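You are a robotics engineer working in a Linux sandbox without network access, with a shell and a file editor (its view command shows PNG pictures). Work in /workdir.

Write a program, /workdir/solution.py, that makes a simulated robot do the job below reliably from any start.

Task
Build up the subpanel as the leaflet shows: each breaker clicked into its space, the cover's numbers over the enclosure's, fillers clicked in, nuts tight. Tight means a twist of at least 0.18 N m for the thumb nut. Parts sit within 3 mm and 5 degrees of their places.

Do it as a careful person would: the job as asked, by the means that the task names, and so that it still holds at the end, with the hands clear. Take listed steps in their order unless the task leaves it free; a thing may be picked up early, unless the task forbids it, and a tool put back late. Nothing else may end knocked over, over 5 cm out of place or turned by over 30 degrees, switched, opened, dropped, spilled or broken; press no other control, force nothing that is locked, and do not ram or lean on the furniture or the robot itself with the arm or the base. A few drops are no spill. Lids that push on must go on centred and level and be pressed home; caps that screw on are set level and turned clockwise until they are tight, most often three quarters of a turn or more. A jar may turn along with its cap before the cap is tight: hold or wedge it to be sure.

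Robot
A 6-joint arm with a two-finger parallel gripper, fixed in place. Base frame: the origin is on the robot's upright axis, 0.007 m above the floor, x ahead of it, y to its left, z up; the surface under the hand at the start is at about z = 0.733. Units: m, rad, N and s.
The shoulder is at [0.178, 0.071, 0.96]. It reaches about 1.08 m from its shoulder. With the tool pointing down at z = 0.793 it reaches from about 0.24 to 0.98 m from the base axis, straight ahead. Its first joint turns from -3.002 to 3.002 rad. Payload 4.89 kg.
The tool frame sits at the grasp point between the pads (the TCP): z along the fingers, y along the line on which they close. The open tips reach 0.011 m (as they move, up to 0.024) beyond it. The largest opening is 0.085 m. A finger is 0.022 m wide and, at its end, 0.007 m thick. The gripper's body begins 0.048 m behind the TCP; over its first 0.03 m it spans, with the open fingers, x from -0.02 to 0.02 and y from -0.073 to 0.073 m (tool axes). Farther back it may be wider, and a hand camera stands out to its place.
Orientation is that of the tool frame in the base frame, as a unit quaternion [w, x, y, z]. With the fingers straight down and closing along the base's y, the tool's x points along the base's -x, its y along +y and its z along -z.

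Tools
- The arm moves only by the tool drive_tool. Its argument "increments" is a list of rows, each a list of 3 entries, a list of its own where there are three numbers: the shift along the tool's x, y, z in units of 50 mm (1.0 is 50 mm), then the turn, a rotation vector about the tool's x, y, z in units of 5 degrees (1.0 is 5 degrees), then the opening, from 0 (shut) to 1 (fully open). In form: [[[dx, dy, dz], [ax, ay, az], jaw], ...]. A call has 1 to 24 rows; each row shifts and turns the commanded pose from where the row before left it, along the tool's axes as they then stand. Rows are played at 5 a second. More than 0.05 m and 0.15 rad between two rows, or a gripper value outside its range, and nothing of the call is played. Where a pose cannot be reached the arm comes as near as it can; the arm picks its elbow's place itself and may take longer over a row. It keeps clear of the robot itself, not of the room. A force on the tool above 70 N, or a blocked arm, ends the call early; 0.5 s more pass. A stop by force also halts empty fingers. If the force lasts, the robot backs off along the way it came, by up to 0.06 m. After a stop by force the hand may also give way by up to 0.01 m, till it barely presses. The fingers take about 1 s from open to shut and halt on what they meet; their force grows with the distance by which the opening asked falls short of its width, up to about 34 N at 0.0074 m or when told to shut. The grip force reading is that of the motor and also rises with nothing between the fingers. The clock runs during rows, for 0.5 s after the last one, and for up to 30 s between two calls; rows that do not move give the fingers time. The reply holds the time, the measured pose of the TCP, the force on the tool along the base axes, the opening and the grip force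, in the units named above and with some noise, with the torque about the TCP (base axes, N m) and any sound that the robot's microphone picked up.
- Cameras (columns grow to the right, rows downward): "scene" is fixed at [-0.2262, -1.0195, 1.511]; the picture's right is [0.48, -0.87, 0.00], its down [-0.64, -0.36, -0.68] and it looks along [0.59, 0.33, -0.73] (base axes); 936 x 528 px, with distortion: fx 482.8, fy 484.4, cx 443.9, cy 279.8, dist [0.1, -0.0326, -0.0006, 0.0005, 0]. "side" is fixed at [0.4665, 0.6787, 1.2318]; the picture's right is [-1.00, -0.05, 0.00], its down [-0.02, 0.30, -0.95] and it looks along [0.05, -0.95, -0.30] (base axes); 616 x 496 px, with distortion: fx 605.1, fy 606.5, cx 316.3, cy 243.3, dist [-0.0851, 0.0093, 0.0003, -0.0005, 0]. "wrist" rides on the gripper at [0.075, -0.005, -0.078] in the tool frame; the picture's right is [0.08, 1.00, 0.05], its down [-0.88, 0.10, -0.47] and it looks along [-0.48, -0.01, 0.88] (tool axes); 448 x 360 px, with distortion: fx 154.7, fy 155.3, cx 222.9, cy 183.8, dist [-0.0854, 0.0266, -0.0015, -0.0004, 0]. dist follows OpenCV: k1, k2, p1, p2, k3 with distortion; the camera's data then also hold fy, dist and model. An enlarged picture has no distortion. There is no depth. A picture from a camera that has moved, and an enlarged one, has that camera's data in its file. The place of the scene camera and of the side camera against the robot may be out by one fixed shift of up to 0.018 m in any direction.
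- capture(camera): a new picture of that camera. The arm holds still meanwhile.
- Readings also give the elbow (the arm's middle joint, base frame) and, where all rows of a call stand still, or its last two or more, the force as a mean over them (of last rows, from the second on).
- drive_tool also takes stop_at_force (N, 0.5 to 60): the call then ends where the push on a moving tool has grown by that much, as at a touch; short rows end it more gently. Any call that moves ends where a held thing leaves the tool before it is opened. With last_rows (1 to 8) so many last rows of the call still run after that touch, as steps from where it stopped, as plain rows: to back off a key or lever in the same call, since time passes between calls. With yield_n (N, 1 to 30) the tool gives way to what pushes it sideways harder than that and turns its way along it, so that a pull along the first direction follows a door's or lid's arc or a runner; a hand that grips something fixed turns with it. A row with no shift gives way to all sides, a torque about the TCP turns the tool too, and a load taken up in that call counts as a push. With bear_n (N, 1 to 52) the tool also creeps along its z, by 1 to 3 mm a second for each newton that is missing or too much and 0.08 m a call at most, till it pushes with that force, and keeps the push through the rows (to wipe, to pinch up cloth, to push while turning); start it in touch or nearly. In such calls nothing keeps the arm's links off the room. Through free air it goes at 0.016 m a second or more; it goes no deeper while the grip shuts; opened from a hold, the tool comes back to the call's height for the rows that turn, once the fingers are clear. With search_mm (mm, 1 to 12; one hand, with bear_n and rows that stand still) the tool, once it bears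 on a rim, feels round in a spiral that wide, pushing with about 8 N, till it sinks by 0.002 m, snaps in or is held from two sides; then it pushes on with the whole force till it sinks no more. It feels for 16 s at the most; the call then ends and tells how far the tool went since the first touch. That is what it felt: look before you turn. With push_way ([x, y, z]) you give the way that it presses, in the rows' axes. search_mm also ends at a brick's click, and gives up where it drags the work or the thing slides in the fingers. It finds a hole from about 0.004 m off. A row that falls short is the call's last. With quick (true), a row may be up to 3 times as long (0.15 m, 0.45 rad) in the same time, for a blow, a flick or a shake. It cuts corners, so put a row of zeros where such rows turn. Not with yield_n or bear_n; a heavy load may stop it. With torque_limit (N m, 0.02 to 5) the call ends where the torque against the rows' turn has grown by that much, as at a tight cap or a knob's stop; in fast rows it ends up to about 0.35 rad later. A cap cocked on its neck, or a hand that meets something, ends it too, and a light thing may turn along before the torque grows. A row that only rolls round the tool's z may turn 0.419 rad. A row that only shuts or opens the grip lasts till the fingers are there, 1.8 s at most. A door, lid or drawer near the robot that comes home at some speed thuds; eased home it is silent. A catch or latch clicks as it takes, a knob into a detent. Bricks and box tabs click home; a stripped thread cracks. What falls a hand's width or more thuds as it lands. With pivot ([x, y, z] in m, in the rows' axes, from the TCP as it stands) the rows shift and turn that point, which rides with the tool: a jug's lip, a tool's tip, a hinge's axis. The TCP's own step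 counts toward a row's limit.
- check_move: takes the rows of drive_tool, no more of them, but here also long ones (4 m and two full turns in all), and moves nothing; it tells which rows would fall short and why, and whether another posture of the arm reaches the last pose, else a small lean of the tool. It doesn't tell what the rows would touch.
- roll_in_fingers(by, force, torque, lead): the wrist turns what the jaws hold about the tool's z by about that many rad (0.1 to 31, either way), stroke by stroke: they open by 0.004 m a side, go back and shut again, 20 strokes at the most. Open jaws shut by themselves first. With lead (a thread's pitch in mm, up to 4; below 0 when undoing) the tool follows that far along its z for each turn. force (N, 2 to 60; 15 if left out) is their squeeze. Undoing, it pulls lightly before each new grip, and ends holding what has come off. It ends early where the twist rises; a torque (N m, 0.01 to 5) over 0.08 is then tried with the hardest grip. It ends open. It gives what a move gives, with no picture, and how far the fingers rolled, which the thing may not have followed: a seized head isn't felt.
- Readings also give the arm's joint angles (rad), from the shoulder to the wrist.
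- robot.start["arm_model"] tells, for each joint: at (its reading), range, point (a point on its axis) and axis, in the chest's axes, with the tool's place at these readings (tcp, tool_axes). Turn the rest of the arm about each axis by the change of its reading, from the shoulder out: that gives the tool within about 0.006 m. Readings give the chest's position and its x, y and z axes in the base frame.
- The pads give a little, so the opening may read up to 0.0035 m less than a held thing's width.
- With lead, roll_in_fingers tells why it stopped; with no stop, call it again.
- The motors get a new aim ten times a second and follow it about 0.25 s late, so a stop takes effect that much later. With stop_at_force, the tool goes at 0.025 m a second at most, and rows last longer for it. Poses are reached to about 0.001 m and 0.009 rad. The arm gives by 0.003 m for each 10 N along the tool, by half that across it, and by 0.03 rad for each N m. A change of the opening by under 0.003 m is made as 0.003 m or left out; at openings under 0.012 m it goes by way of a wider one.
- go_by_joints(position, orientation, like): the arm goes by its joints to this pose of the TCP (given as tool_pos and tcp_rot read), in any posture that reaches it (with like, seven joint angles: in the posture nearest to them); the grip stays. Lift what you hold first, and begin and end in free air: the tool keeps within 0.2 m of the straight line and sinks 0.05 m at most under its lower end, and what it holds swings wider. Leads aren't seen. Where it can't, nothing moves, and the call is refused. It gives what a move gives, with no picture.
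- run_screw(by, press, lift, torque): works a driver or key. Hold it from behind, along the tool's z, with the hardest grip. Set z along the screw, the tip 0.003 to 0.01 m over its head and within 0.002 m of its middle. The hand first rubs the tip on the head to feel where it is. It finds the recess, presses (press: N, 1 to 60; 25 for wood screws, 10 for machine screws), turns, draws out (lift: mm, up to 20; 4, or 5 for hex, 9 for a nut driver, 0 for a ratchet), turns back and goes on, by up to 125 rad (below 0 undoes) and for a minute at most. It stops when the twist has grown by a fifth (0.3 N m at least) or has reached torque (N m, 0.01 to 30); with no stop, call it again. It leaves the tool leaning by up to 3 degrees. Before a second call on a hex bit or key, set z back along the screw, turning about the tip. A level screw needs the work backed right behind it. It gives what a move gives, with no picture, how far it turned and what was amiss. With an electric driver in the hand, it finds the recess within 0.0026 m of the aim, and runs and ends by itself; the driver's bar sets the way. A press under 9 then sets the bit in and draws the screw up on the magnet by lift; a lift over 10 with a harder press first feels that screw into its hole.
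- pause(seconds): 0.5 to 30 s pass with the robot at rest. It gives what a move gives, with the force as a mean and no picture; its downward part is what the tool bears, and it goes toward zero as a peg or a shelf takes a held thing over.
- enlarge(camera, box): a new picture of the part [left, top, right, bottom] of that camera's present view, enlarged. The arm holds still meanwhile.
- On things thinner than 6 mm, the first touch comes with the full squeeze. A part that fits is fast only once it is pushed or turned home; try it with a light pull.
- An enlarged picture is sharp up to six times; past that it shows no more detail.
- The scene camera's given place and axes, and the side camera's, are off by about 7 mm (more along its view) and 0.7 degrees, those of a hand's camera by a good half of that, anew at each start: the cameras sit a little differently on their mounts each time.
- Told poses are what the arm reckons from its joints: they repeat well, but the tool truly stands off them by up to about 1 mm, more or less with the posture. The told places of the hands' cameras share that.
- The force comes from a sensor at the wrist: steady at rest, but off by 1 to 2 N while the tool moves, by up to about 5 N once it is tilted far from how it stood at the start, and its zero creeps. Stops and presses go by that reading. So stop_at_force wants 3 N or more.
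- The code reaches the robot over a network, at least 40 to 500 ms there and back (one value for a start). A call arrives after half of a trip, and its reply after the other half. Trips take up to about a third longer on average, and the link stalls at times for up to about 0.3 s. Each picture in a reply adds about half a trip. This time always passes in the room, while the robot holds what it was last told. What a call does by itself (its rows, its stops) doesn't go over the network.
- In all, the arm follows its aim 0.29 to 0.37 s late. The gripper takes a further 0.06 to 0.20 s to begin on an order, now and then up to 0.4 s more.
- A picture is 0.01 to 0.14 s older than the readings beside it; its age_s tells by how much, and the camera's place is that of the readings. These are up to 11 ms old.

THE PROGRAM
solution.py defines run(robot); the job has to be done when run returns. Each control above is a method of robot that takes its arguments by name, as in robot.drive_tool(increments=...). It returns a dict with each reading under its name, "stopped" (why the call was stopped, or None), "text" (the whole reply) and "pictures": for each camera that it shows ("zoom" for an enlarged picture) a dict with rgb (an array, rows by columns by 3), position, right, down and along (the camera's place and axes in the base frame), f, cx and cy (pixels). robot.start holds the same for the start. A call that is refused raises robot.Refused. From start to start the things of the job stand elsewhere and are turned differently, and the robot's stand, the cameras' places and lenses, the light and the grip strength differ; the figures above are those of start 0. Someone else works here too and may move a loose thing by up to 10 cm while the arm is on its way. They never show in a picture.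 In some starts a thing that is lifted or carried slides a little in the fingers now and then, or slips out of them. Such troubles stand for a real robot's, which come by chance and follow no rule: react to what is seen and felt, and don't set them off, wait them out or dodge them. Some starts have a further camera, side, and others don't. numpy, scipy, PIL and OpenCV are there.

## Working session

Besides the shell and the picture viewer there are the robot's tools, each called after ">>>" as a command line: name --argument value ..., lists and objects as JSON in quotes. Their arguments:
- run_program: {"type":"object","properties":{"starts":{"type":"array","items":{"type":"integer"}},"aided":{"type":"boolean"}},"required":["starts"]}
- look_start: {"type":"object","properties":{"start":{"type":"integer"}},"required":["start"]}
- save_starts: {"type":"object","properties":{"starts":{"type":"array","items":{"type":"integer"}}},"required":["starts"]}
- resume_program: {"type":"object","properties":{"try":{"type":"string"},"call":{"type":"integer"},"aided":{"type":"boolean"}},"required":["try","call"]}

Start 0 reads:
time_s: 0.0
tool_pos: [0.3946, -0.2976, 1.0054]
tcp_rot: [0.0, 0.0, 1.0, 0.0]
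contact_force: [0.0, 0.0, 0.0]
ft_torque: [0.0, 0.0, 0.0]
finger_gap: 0.0851
grip_force: 0.0
joint angles: [-1.031, -0.096, 0.0, 2.021, 1.925, 1.571, -1.031]
elbow: [0.0449, 0.0389, 1.3831]
chest position: [-0.0001, -0.0001, 0.9601]
chest axes: [[1.0, 0.0, 0.0], [0.0, 1.0, 0.0], [0.0, 0.0, 1.0]]
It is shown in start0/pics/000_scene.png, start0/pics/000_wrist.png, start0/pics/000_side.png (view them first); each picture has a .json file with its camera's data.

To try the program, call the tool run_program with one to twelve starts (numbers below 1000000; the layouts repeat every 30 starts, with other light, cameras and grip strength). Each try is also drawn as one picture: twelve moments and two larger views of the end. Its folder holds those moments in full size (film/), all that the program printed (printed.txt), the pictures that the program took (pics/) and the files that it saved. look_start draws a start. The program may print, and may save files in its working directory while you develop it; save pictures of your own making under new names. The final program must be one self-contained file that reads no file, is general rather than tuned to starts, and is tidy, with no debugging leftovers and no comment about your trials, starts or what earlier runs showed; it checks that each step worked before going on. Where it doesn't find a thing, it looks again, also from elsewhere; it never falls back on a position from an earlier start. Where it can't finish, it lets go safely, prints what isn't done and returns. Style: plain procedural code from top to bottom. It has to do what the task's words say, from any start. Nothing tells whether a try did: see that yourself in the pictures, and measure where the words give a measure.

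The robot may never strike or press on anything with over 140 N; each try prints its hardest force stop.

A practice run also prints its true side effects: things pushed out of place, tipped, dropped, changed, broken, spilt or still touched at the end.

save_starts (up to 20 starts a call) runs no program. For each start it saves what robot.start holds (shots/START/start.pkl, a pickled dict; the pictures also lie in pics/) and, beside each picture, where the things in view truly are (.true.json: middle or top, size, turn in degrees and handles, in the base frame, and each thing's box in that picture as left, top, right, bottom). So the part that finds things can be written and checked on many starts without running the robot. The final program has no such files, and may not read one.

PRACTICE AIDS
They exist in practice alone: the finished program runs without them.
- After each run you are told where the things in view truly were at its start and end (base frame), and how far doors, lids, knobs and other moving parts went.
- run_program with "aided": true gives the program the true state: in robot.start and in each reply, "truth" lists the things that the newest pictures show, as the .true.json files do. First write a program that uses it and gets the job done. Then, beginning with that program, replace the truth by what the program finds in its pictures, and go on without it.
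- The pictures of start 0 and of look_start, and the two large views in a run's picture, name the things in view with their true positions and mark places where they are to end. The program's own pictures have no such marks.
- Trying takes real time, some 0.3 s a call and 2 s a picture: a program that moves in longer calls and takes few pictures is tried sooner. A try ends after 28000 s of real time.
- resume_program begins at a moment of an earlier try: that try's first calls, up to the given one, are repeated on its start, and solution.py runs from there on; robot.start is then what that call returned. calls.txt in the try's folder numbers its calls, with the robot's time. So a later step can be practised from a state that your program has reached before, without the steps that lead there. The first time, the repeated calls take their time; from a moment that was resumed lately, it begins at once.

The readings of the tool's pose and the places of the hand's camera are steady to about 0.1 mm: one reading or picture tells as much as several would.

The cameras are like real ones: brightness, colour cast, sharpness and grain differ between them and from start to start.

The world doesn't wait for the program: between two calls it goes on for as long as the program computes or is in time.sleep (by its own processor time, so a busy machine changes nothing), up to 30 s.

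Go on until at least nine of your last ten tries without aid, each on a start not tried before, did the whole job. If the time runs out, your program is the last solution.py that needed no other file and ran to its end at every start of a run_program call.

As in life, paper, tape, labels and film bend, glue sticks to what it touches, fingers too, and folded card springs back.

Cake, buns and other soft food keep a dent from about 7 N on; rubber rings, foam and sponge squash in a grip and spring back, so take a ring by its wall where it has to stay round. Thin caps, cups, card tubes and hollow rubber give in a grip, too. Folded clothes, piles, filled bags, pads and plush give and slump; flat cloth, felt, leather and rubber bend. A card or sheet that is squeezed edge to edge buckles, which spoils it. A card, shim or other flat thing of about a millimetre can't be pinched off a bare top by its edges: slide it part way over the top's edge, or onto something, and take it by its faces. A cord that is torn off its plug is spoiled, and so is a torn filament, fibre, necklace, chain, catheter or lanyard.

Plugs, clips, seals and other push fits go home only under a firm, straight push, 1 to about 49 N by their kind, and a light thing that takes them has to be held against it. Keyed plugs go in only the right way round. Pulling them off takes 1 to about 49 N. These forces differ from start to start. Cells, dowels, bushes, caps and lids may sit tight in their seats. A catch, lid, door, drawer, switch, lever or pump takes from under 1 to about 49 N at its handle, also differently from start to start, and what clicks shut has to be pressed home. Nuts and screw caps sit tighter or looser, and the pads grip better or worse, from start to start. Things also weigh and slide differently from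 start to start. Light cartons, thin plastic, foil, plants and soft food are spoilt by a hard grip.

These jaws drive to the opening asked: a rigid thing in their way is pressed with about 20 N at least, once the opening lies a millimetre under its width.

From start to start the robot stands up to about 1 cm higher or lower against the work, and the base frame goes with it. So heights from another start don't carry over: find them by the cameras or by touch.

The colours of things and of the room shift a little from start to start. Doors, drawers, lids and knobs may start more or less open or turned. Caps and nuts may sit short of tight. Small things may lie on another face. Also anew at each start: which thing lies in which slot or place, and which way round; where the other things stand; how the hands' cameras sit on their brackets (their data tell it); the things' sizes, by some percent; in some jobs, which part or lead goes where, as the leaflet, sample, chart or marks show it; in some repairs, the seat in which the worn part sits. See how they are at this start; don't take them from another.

```bash
cd /workdir; ls -laR . | head -50; for f in start0/pics/*.json; do echo $f; cat $f; echo; done; nproc; free -g; python3 -c "import cv2, scipy, numpy; print(cv2.__version__, scipy.__version__, numpy.__version__)"; pip list 2>/dev/null
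```

```text
.:
total 16
drwxr-xr-x  4 agent agent 4096 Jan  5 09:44 .
drwxr-xr-x 22 root  root  4096 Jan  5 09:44 ..
drwxr-xr-x  2 agent agent 4096 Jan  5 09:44 pics
drwxr-xr-x  3 agent agent 4096 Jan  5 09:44 start0

./pics:
total 8
drwxr-xr-x 2 agent agent 4096 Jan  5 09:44 .
drwxr-xr-x 4 agent agent 4096 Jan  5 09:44 ..

./start0:
total 12
drwxr-xr-x 3 agent agent 4096 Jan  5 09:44 .
drwxr-xr-x 4 agent agent 4096 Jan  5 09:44 ..
drwxr-xr-x 2 agent agent 4096 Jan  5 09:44 pics

./start0/pics:
total 1492
drwxr-xr-x 2 agent agent   4096 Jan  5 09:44 .
drwxr-xr-x 3 agent agent   4096 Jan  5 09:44 ..
-rw-r--r-- 1 agent agent    274 Jan  1  1970 000_scene.json
-rw-r--r-- 1 agent agent 773443 Jan  1  1970 000_scene.png
-rw-r--r-- 1 agent agent    278 Jan  1  1970 000_side.json
-rw-r--r-- 1 agent agent 474099 Jan  1  1970 000_side.png
-rw-r--r-- 1 agent agent    279 Jan  1  1970 000_wrist.json
-rw-r--r-- 1 agent agent 256452 Jan  1  1970 000_wrist.png
start0/pics/000_scene.json
{"position": [-0.2262, -1.0195, 1.511], "right": [0.485, -0.8745, 0.0], "down": [-0.6415, -0.3558, -0.6796], "along": [0.5944, 0.3296, -0.7335], "f": 482.8, "cx": 443.9, "cy": 279.8, "fy": 484.4, "dist": [0.1, -0.0326, -0.0006, 0.0005, 0], "model": "radial", "age_s": 0.029}
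start0/pics/000_side.json
{"position": [0.4665, 0.6787, 1.2318], "right": [-0.9986, -0.0521, 0.0], "down": [-0.0157, 0.3019, -0.9532], "along": [0.0496, -0.9519, -0.3023], "f": 605.1, "cx": 316.3, "cy": 243.3, "fy": 606.5, "dist": [-0.0851, 0.0093, 0.0003, -0.0005, 0], "model": "radial", "age_s": 0.029}
start0/pics/000_wrist.json
{"position": [0.3205, -0.3026, 1.0849], "right": [-0.0844, 0.9951, -0.052], "down": [0.8753, 0.099, 0.4733], "along": [0.4762, -0.0055, -0.8794], "f": 154.7, "cx": 222.9, "cy": 183.8, "fy": 155.3, "dist": [-0.0854, 0.0266, -0.0015, -0.0004, 0], "model": "radial", "age_s": 0.023}
2
               total        used        free      shared  buff/cache   available
Mem:               3           0           3           0           0           3
Swap:              0           0           0
4.12.0 1.16.1 2.3.5
```

View /workdir/start0/pics/000_scene.png

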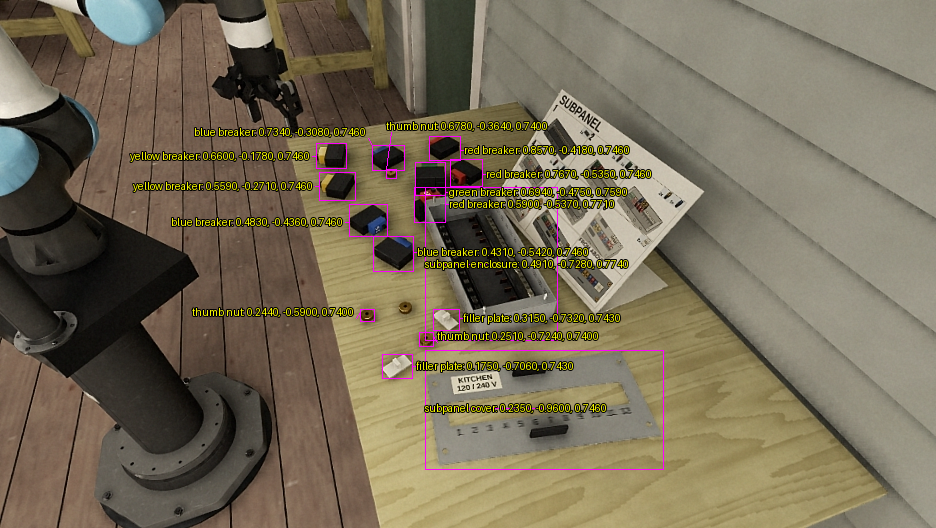

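View /workdir/start0/pics/000_wrist.png

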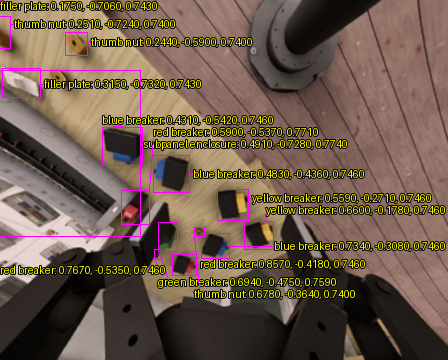

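View /workdir/start0/pics/000_side.png

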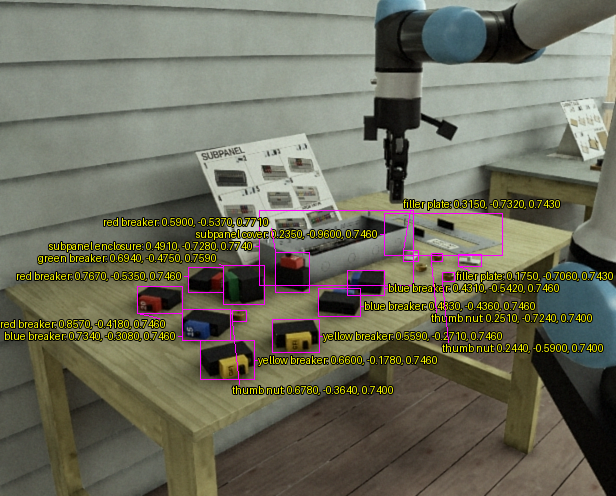

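>>> save_starts --starts '[0,1,2,3,4,5,6,7,8,9,10,11,12,13,14,15,16,17,18,19]'

```text
shots/0: start.pkl, pics/000_scene.true.json, pics/000_wrist.true.json, pics/000_side.true.json
shots/1: start.pkl, pics/000_scene.true.json, pics/000_wrist.true.json, pics/000_side.true.json
shots/2: start.pkl, pics/000_scene.true.json, pics/000_wrist.true.json, pics/000_side.true.json
shots/3: start.pkl, pics/000_scene.true.json, pics/000_wrist.true.json, pics/000_side.true.json
shots/4: start.pkl, pics/000_scene.true.json, pics/000_wrist.true.json, pics/000_side.true.json
shots/5: start.pkl, pics/000_scene.true.json, pics/000_wrist.true.json, pics/000_side.true.json
shots/6: start.pkl, pics/000_scene.true.json, pics/000_wrist.true.json, pics/000_side.true.json
shots/7: start.pkl, pics/000_scene.true.json, pics/000_wrist.true.json, pics/000_side.true.json
shots/8: start.pkl, pics/000_scene.true.json, pics/000_wrist.true.json, pics/000_side.true.json
shots/9: start.pkl, pics/000_scene.true.json, pics/000_wrist.true.json, pics/000_side.true.json
shots/10: start.pkl, pics/000_scene.true.json, pics/000_wrist.true.json, pics/000_side.true.json
shots/11: start.pkl, pics/000_scene.true.json, pics/000_wrist.true.json, pics/000_side.true.json
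shots/12: start.pkl, pics/000_scene.true.json, pics/000_wrist.true.json, pics/000_side.true.json
shots/13: start.pkl, pics/000_scene.true.json, pics/000_wrist.true.json, pics/000_side.true.json
shots/14: start.pkl, pics/000_scene.true.json, pics/000_wrist.true.json, pics/000_side.true.json
shots/15: start.pkl, pics/000_scene.true.json, pics/000_wrist.true.json, pics/000_side.true.json
shots/16: start.pkl, pics/000_scene.true.json, pics/000_wrist.true.json, pics/000_side.true.json
shots/17: start.pkl, pics/000_scene.true.json, pics/000_wrist.true.json, pics/000_side.true.json
shots/18: start.pkl, pics/000_scene.true.json, pics/000_wrist.true.json, pics/000_side.true.json
shots/19: start.pkl, pics/000_scene.true.json, pics/000_wrist.true.json, pics/000_side.true.json
```

>>> save_starts --starts '[20,21,22,23,24,25,26,27,28,29]'

```text
shots/20: start.pkl, pics/000_scene.true.json, pics/000_wrist.true.json, pics/000_side.true.json
shots/21: start.pkl, pics/000_scene.true.json, pics/000_wrist.true.json, pics/000_side.true.json
shots/22: start.pkl, pics/000_scene.true.json, pics/000_wrist.true.json, pics/000_side.true.json
shots/23: start.pkl, pics/000_scene.true.json, pics/000_wrist.true.json, pics/000_side.true.json
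shots/24: start.pkl, pics/000_scene.true.json, pics/000_wrist.true.json, pics/000_side.true.json
shots/25: start.pkl, pics/000_scene.true.json, pics/000_wrist.true.json, pics/000_side.true.json
shots/26: start.pkl, pics/000_scene.true.json, pics/000_wrist.true.json, pics/000_side.true.json
shots/27: start.pkl, pics/000_scene.true.json, pics/000_wrist.true.json, pics/000_side.true.json
shots/28: start.pkl, pics/000_scene.true.json, pics/000_wrist.true.json, pics/000_side.true.json
shots/29: start.pkl, pics/000_scene.true.json, pics/000_wrist.true.json, pics/000_side.true.json
```

View /workdir/shots/0/pics/000_scene.png

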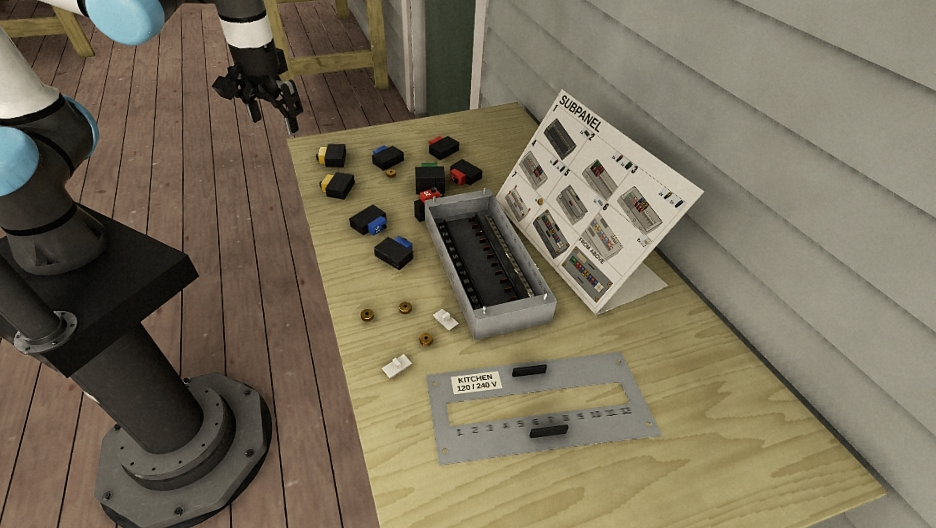

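```bash
cd /workdir; mkdir -p v; python3 -c "
import cv2,numpy as np
for k in range(5):
    ims=[cv2.imread(f'shots/{i}/pics/000_scene.png') for i in range(6*k,6*k+6)]
    print([i.shape for i in ims])
    ims=[cv2.resize(i,(936,528)) for i in ims]
    for j,i in enumerate(ims): cv2.putText(i,str(6*k+j),(10,40),0,1.3,(0,255,255),3)
    cv2.imwrite(f'v/m{k}.jpg',np.vstack([np.hstack(ims[2*r:2*r+2]) for r in range(3)]))
"
python3 -c "
import json,glob,pickle
for i in range(30):
    T={}
    for f in glob.glob(f'shots/{i}/pics/*.true.json'):
        for t in json.load(open(f))['things']:
            T[(t['name'],tuple(t['centre']))]=t
    d=pickle.load(open(f'shots/{i}/start.pkl','rb'))
    print('---',i,d['tool_pos'],d['tcp_rot'],{k:(v['rgb'].shape,v['f'],v['position'].round(2).tolist()) for k,v in d['pictures'].items()})
    if i<3:
      for k in sorted(T):
        t=T[k];print('  ',t['name'],t['centre'],t['size'],t['yaw'],t['tilt'],t['foot_top_z'],{a:b for a,b in t.items() if a not in ('name','centre','size','yaw','tilt','foot_top_z','box')})
"; python3 -c "
import pkgutil
print(sorted(m.name for m in pkgutil.iter_modules() if 'site-packages' in str(m.module_finder)))"
```

```text
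[(528, 936, 3), (528, 936, 3), (528, 936, 3), (528, 936, 3), (528, 936, 3), (528, 936, 3)]
[(528, 936, 3), (528, 936, 3), (528, 936, 3), (528, 936, 3), (528, 936, 3), (528, 936, 3)]
[(528, 936, 3), (528, 936, 3), (528, 936, 3), (528, 936, 3), (528, 936, 3), (528, 936, 3)]
[(528, 936, 3), (528, 936, 3), (528, 936, 3), (528, 936, 3), (528, 936, 3), (528, 936, 3)]
[(528, 936, 3), (528, 936, 3), (528, 936, 3), (528, 936, 3), (528, 936, 3), (528, 936, 3)]
--- 0 [0.3946, -0.2976, 1.0054] [0.0, 0.0, 1.0, 0.0] {'scene': ((528, 936, 3), 482.8, [-0.23, -1.02, 1.51]), 'wrist': ((360, 448, 3), 154.7, [0.32, -0.3, 1.08]), 'side': ((496, 616, 3), 605.1, [0.47, 0.68, 1.23])}
   blue breaker [0.431, -0.542, 0.746] [0.026, 0.075, 0.076] 31.0 90 [0.733, 0.759] {}
   blue breaker [0.483, -0.436, 0.746] [0.026, 0.075, 0.076] -64.0 90 [0.733, 0.759] {}
   blue breaker [0.734, -0.308, 0.746] [0.026, 0.075, 0.076] 113.0 90 [0.733, 0.759] {}
   filler plate [0.175, -0.706, 0.743] [0.026, 0.05, 0.021] -112.0 0 [0.733, 0.754] {}
   filler plate [0.315, -0.732, 0.743] [0.026, 0.05, 0.021] 160.0 0 [0.733, 0.754] {}
   green breaker [0.694, -0.475, 0.759] [0.052, 0.075, 0.076] 61.0 90 [0.733, 0.785] {}
   red breaker [0.59, -0.537, 0.771] [0.026, 0.075, 0.076] 60.0 0 [0.733, 0.809] {}
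   red breaker [0.767, -0.535, 0.746] [0.026, 0.075, 0.076] -156.0 90 [0.733, 0.759] {}
   red breaker [0.857, -0.418, 0.746] [0.026, 0.075, 0.076] 112.0 90 [0.733, 0.759] {}
   subpanel cover [0.235, -0.96, 0.746] [0.374, 0.166, 0.025] -52.0 0 [0.733, 0.758] {}
   subpanel enclosure [0.491, -0.728, 0.774] [0.374, 0.166, 0.081] -134.0 0 [0.733, 0.814] {}
   thumb nut [0.244, -0.59, 0.74] [0.026, 0.026, 0.015] -152.0 0 [0.733, 0.748] {}
   thumb nut [0.251, -0.724, 0.74] [0.026, 0.026, 0.015] 177.0 0 [0.733, 0.748] {}
   thumb nut [0.678, -0.364, 0.74] [0.026, 0.026, 0.015] -6.0 0 [0.733, 0.748] {}
   yellow breaker [0.559, -0.271, 0.746] [0.026, 0.075, 0.076] 145.0 90 [0.733, 0.759] {}
   yellow breaker [0.66, -0.178, 0.746] [0.026, 0.075, 0.076] 160.0 90 [0.733, 0.759] {}
--- 1 [0.4945, -0.3422, 1.0564] [0.0, 0.0, 1.0, 0.0] {'scene': ((528, 936, 3), 605.1, [0.39, 0.56, 1.57]), 'wrist': ((360, 448, 3), 187.4, [0.42, -0.34, 1.14]), 'side': ((496, 616, 3), 489.9, [0.09, -1.06, 1.35])}
   blue breaker [0.728, 0.129, 0.754] [0.025, 0.073, 0.074] 1.0 90 [0.741, 0.766] {}
   blue breaker [0.817, 0.123, 0.754] [0.025, 0.073, 0.074] -136.0 90 [0.741, 0.766] {}
   blue breaker [0.917, 0.243, 0.754] [0.025, 0.073, 0.074] 49.0 90 [0.741, 0.766] {}
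   filler plate [0.498, -0.263, 0.751] [0.025, 0.049, 0.02] 166.0 0 [0.741, 0.761] {}
   filler plate [0.643, -0.407, 0.751] [0.025, 0.049, 0.02] 21.0 0 [0.741, 0.761] {}
   green breaker [0.936, 0.079, 0.766] [0.051, 0.073, 0.074] -77.0 90 [0.741, 0.792] {}
   red breaker [0.622, 0.007, 0.754] [0.025, 0.073, 0.074] 171.0 90 [0.741, 0.766] {}
   red breaker [0.631, 0.228, 0.754] [0.025, 0.073, 0.074] 160.0 90 [0.741, 0.766] {}
   red breaker [0.707, -0.092, 0.754] [0.025, 0.073, 0.074] 110.0 90 [0.741, 0.766] {}
   subpanel cover [0.643, -0.631, 0.753] [0.367, 0.163, 0.024] -133.0 0 [0.741, 0.765] {}
   subpanel enclosure [0.721, -0.267, 0.781] [0.367, 0.163, 0.08] -13.0 0 [0.741, 0.82] {}
   thumb nut [0.553, 0.198, 0.748] [0.025, 0.025, 0.014] 174.0 0 [0.741, 0.755] {}
   thumb nut [0.568, -0.068, 0.748] [0.025, 0.025, 0.014] 128.0 0 [0.741, 0.755] {}
   thumb nut [0.732, 0.025, 0.748] [0.025, 0.025, 0.014] -97.0 0 [0.741, 0.755] {}
   yellow breaker [0.564, 0.076, 0.754] [0.025, 0.073, 0.074] 45.0 90 [0.741, 0.766] {}
   yellow breaker [0.887, -0.115, 0.754] [0.025, 0.073, 0.074] -87.0 90 [0.741, 0.766] {}
--- 2 [0.3293, 0.3718, 1.0476] [0.0, 0.0, 1.0, 0.0] {'scene': ((528, 936, 3), 646.1, [0.35, -0.52, 1.75]), 'wrist': ((360, 448, 3), 163.2, [0.25, 0.37, 1.13]), 'side': ((496, 616, 3), 623.5, [-0.01, 1.09, 1.49])}
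   blue breaker [0.607, 0.492, 0.762] [0.025, 0.073, 0.074] -33.0 90 [0.749, 0.774] {}
   blue breaker [0.635, 0.267, 0.762] [0.025, 0.073, 0.074] 89.0 90 [0.749, 0.774] {}
   blue breaker [0.811, 0.58, 0.762] [0.025, 0.073, 0.074] -127.0 90 [0.749, 0.774] {}
   filler plate [0.632, 0.053, 0.759] [0.025, 0.048, 0.02] 127.0 0 [0.749, 0.769] {}
   filler plate [0.653, -0.06, 0.759] [0.025, 0.048, 0.02] 165.0 0 [0.749, 0.769] {}
   green breaker [0.88, 0.431, 0.786] [0.051, 0.073, 0.074] -68.0 0 [0.749, 0.823] {}
   red breaker [0.772, 0.291, 0.762] [0.025, 0.073, 0.074] -133.0 90 [0.749, 0.774] {}
   red breaker [0.775, 0.414, 0.762] [0.025, 0.073, 0.074] 118.0 90 [0.749, 0.774] {}
   red breaker [0.989, 0.127, 0.762] [0.025, 0.073, 0.074] 97.0 90 [0.749, 0.774] {}
   subpanel cover [0.91, -0.321, 0.761] [0.364, 0.162, 0.024] 83.0 0 [0.749, 0.773] {}
   subpanel enclosure [0.85, 0.056, 0.788] [0.364, 0.162, 0.079] -82.0 0 [0.749, 0.828] {}
   thumb nut [0.642, 0.004, 0.756] [0.025, 0.025, 0.014] 39.0 0 [0.749, 0.763] {}
   thumb nut [0.728, 0.069, 0.756] [0.025, 0.025, 0.014] 65.0 0 [0.749, 0.763] {}
   thumb nut [0.939, 0.261, 0.756] [0.025, 0.025, 0.014] -80.0 0 [0.749, 0.763] {}
   yellow breaker [0.66, 0.149, 0.762] [0.025, 0.073, 0.074] -74.0 90 [0.749, 0.774] {}
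   yellow breaker [0.701, 0.491, 0.762] [0.025, 0.073, 0.074] 136.0 90 [0.749, 0.774] {}
--- 3 [0.3517, 0.2518, 0.9944] [-0.001, 0.0, 1.0, 0.0] {'scene': ((528, 936, 3), 702.4, [0.16, -1.09, 1.73]), 'wrist': ((360, 448, 3), 220.5, [0.27, 0.26, 1.08]), 'side': ((496, 616, 3), 617.3, [-0.39, 0.88, 1.15])}
--- 4 [0.4663, 0.2655, 1.0068] [0.0, 0.0, 1.0, 0.0] {'scene': ((528, 936, 3), 519.1, [0.73, -0.63, 1.54]), 'wrist': ((360, 448, 3), 165.7, [0.39, 0.27, 1.09]), 'side': ((496, 616, 3), 452.8, [-0.11, 0.9, 1.17])}
--- 5 [0.5889, -0.2158, 1.0845] [0.0, 0.0, 1.0, 0.0] {'scene': ((528, 936, 3), 695.8, [0.18, 0.54, 2.02]), 'wrist': ((360, 448, 3), 223.8, [0.51, -0.21, 1.17]), 'side': ((496, 616, 3), 493.8, [0.24, -0.9, 1.28])}
--- 6 [0.0256, 0.4897, 1.0625] [0.0, 0.0, 1.0, 0.0] {'scene': ((528, 936, 3), 490.7, [0.73, -0.39, 1.54]), 'wrist': ((360, 448, 3), 183.2, [-0.05, 0.49, 1.14]), 'side': ((496, 616, 3), 605.1, [1.2, -0.71, 1.33])}
--- 7 [0.6009, 0.1967, 1.0255] [0.0, 0.0, 1.0, 0.0] {'scene': ((528, 936, 3), 709.4, [-0.58, 0.52, 1.82]), 'wrist': ((360, 448, 3), 163.2, [0.52, 0.19, 1.1]), 'side': ((496, 616, 3), 593.2, [-0.87, 0.64, 1.22])}
--- 8 [0.3091, 0.564, 1.031] [0.001, 0.0, 1.0, 0.0] {'scene': ((528, 936, 3), 551.3, [0.36, 0.83, 1.58]), 'wrist': ((360, 448, 3), 152.7, [0.23, 0.57, 1.11]), 'side': ((496, 616, 3), 599.1, [0.11, 1.3, 1.31])}
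--- 9 [0.5547, 0.1238, 1.0348] [0.0, 0.0, 1.0, -0.001] {'scene': ((528, 936, 3), 627.8, [0.11, 0.62, 1.51]), 'wrist': ((360, 448, 3), 164.6, [0.48, 0.12, 1.12]), 'side': ((496, 616, 3), 533.0, [0.24, -0.86, 1.24])}
--- 10 [0.5016, 0.2508, 0.9967] [0.0, -0.001, 1.0, 0.0] {'scene': ((528, 936, 3), 468.2, [0.43, -0.72, 1.7]), 'wrist': ((360, 448, 3), 182.3, [0.42, 0.25, 1.08]), 'side': ((496, 616, 3), 629.7, [0.01, 1.03, 1.42])}
--- 11 [0.4322, 0.2612, 1.009] [0.0, -0.001, 1.0, 0.0] {'scene': ((528, 936, 3), 411.4, [0.32, -0.76, 1.75]), 'wrist': ((360, 448, 3), 179.4, [0.35, 0.26, 1.09]), 'side': ((496, 616, 3), 484.4, [0.45, 0.72, 1.12])}
--- 12 [0.4575, -0.3308, 1.0722] [0.0, 0.0, 1.0, 0.0] {'scene': ((528, 936, 3), 620.2, [0.36, 0.55, 2.1]), 'wrist': ((360, 448, 3), 175.2, [0.37, -0.34, 1.15]), 'side': ((496, 616, 3), 438.9, [0.32, 0.75, 1.23])}
--- 13 [0.4772, -0.0559, 1.021] [-0.001, -0.001, 1.0, 0.0] {'scene': ((528, 936, 3), 544.2, [0.24, 0.7, 1.57]), 'wrist': ((360, 448, 3), 199.4, [0.4, -0.06, 1.1]), 'side': ((496, 616, 3), 611.2, [-0.14, 1.58, 1.33])}
--- 14 [0.3887, 0.3617, 1.0652] [0.0, 0.0, 1.0, 0.0] {'scene': ((528, 936, 3), 515.3, [0.5, -0.71, 1.64]), 'wrist': ((360, 448, 3), 229.5, [0.31, 0.36, 1.14]), 'side': ((496, 616, 3), 512.9, [0.38, 0.82, 1.27])}
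--- 15 [0.5564, 0.0639, 1.0867] [0.0, 0.0, 1.0, -0.001] {'scene': ((528, 936, 3), 555.2, [0.08, -0.92, 1.45]), 'wrist': ((360, 448, 3), 168.7, [0.47, 0.06, 1.17]), 'side': ((496, 616, 3), 488.8, [0.23, 0.7, 1.18])}
--- 16 [0.5166, 0.1351, 1.0885] [0.0, -0.001, 1.0, 0.0] {'scene': ((528, 936, 3), 730.9, [0.02, -0.88, 1.89]), 'wrist': ((360, 448, 3), 193.6, [0.44, 0.14, 1.17]), 'side': ((496, 616, 3), 558.0, [0.1, -0.95, 1.19])}
--- 17 [0.4998, 0.3144, 1.0351] [-0.001, -0.001, 1.0, 0.0] {'scene': ((528, 936, 3), 723.7, [0.31, -1.01, 1.73]), 'wrist': ((360, 448, 3), 180.0, [0.42, 0.31, 1.12]), 'side': ((496, 616, 3), 513.3, [0.66, 0.89, 1.24])}
--- 18 [0.4175, -0.3043, 0.9975] [0.0, 0.0, 1.0, 0.002] {'scene': ((528, 936, 3), 623.6, [0.27, 0.51, 1.43]), 'wrist': ((360, 448, 3), 181.0, [0.34, -0.31, 1.08]), 'side': ((496, 616, 3), 623.5, [0.34, 1.35, 1.5])}
--- 19 [0.5192, -0.2793, 1.0878] [0.0, 0.0, 1.0, 0.0] {'scene': ((528, 936, 3), 716.5, [0.16, 0.51, 2.04]), 'wrist': ((360, 448, 3), 160.7, [0.44, -0.29, 1.17]), 'side': ((496, 616, 3), 456.2, [0.06, 0.68, 1.11])}
--- 20 [0.3692, -0.5053, 0.9869] [0.0, 0.0, 1.0, 0.0] {'scene': ((528, 936, 3), 507.9, [0.66, 0.38, 1.7]), 'wrist': ((360, 448, 3), 165.8, [0.29, -0.5, 1.07]), 'side': ((496, 616, 3), 611.2, [0.18, 0.89, 1.43])}
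--- 21 [0.4614, -0.2593, 1.0916] [0.0, -0.001, 1.0, -0.001] {'scene': ((528, 936, 3), 550.4, [0.64, 0.59, 1.48]), 'wrist': ((360, 448, 3), 160.1, [0.38, -0.26, 1.18]), 'side': ((496, 616, 3), 629.7, [0.09, 0.89, 1.28])}
--- 22 [0.4462, 0.2111, 1.064] [0.0, -0.001, 1.0, 0.0] {'scene': ((528, 936, 3), 704.9, [0.17, -1.15, 1.67]), 'wrist': ((360, 448, 3), 168.6, [0.37, 0.21, 1.14]), 'side': ((496, 616, 3), 605.1, [-0.27, -1.08, 1.2])}
--- 23 [0.3931, -0.2735, 1.0367] [0.0, 0.0, 1.0, 0.0] {'scene': ((528, 936, 3), 583.9, [0.25, 0.41, 1.58]), 'wrist': ((360, 448, 3), 175.6, [0.31, -0.28, 1.12]), 'side': ((496, 616, 3), 512.8, [0.44, -1.1, 1.29])}
--- 24 [0.5181, 0.1056, 1.0732] [0.0, 0.001, 1.0, 0.002] {'scene': ((528, 936, 3), 592.5, [0.41, -0.69, 1.55]), 'wrist': ((360, 448, 3), 172.3, [0.44, 0.1, 1.16]), 'side': ((496, 616, 3), 599.1, [0.22, 1.09, 1.32])}
--- 25 [0.2689, -0.4724, 1.0882] [-0.001, 0.0, 1.0, 0.001] {'scene': ((528, 936, 3), 605.0, [0.3, 0.44, 1.51]), 'wrist': ((360, 448, 3), 177.6, [0.19, -0.48, 1.17]), 'side': ((496, 616, 3), 493.4, [-0.24, -0.81, 1.28])}
--- 26 [0.5468, 0.1227, 1.0266] [0.0, 0.0, 1.0, 0.0] {'scene': ((528, 936, 3), 667.4, [0.02, -0.99, 1.97]), 'wrist': ((360, 448, 3), 209.3, [0.47, 0.12, 1.11]), 'side': ((496, 616, 3), 593.2, [0.15, 1.33, 1.39])}
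--- 27 [0.5599, -0.0242, 1.0614] [0.0, 0.0, 1.0, 0.0] {'scene': ((528, 936, 3), 555.4, [0.3, -0.81, 1.39]), 'wrist': ((360, 448, 3), 169.4, [0.48, -0.02, 1.15]), 'side': ((496, 616, 3), 611.2, [0.1, 0.96, 1.32])}
--- 28 [0.4522, 0.0365, 0.9916] [0.0, -0.001, 1.0, 0.0] {'scene': ((528, 936, 3), 702.4, [-0.25, 0.58, 1.69]), 'wrist': ((360, 448, 3), 165.0, [0.38, 0.04, 1.08]), 'side': ((496, 616, 3), 521.5, [0.28, -0.81, 1.27])}
--- 29 [0.6061, -0.099, 0.9775] [0.0, -0.001, 1.0, 0.0] {'scene': ((528, 936, 3), 709.4, [0.05, -1.36, 1.6]), 'wrist': ((360, 448, 3), 147.5, [0.53, -0.1, 1.06]), 'side': ((496, 616, 3), 507.8, [0.43, 0.72, 1.24])}
['OpenGL', 'PIL', 'absl', 'etils', 'fsspec', 'glfw', 'importlib_resources', 'mujoco', 'numpy', 'scipy', 'typing_extensions', 'zipp']
```

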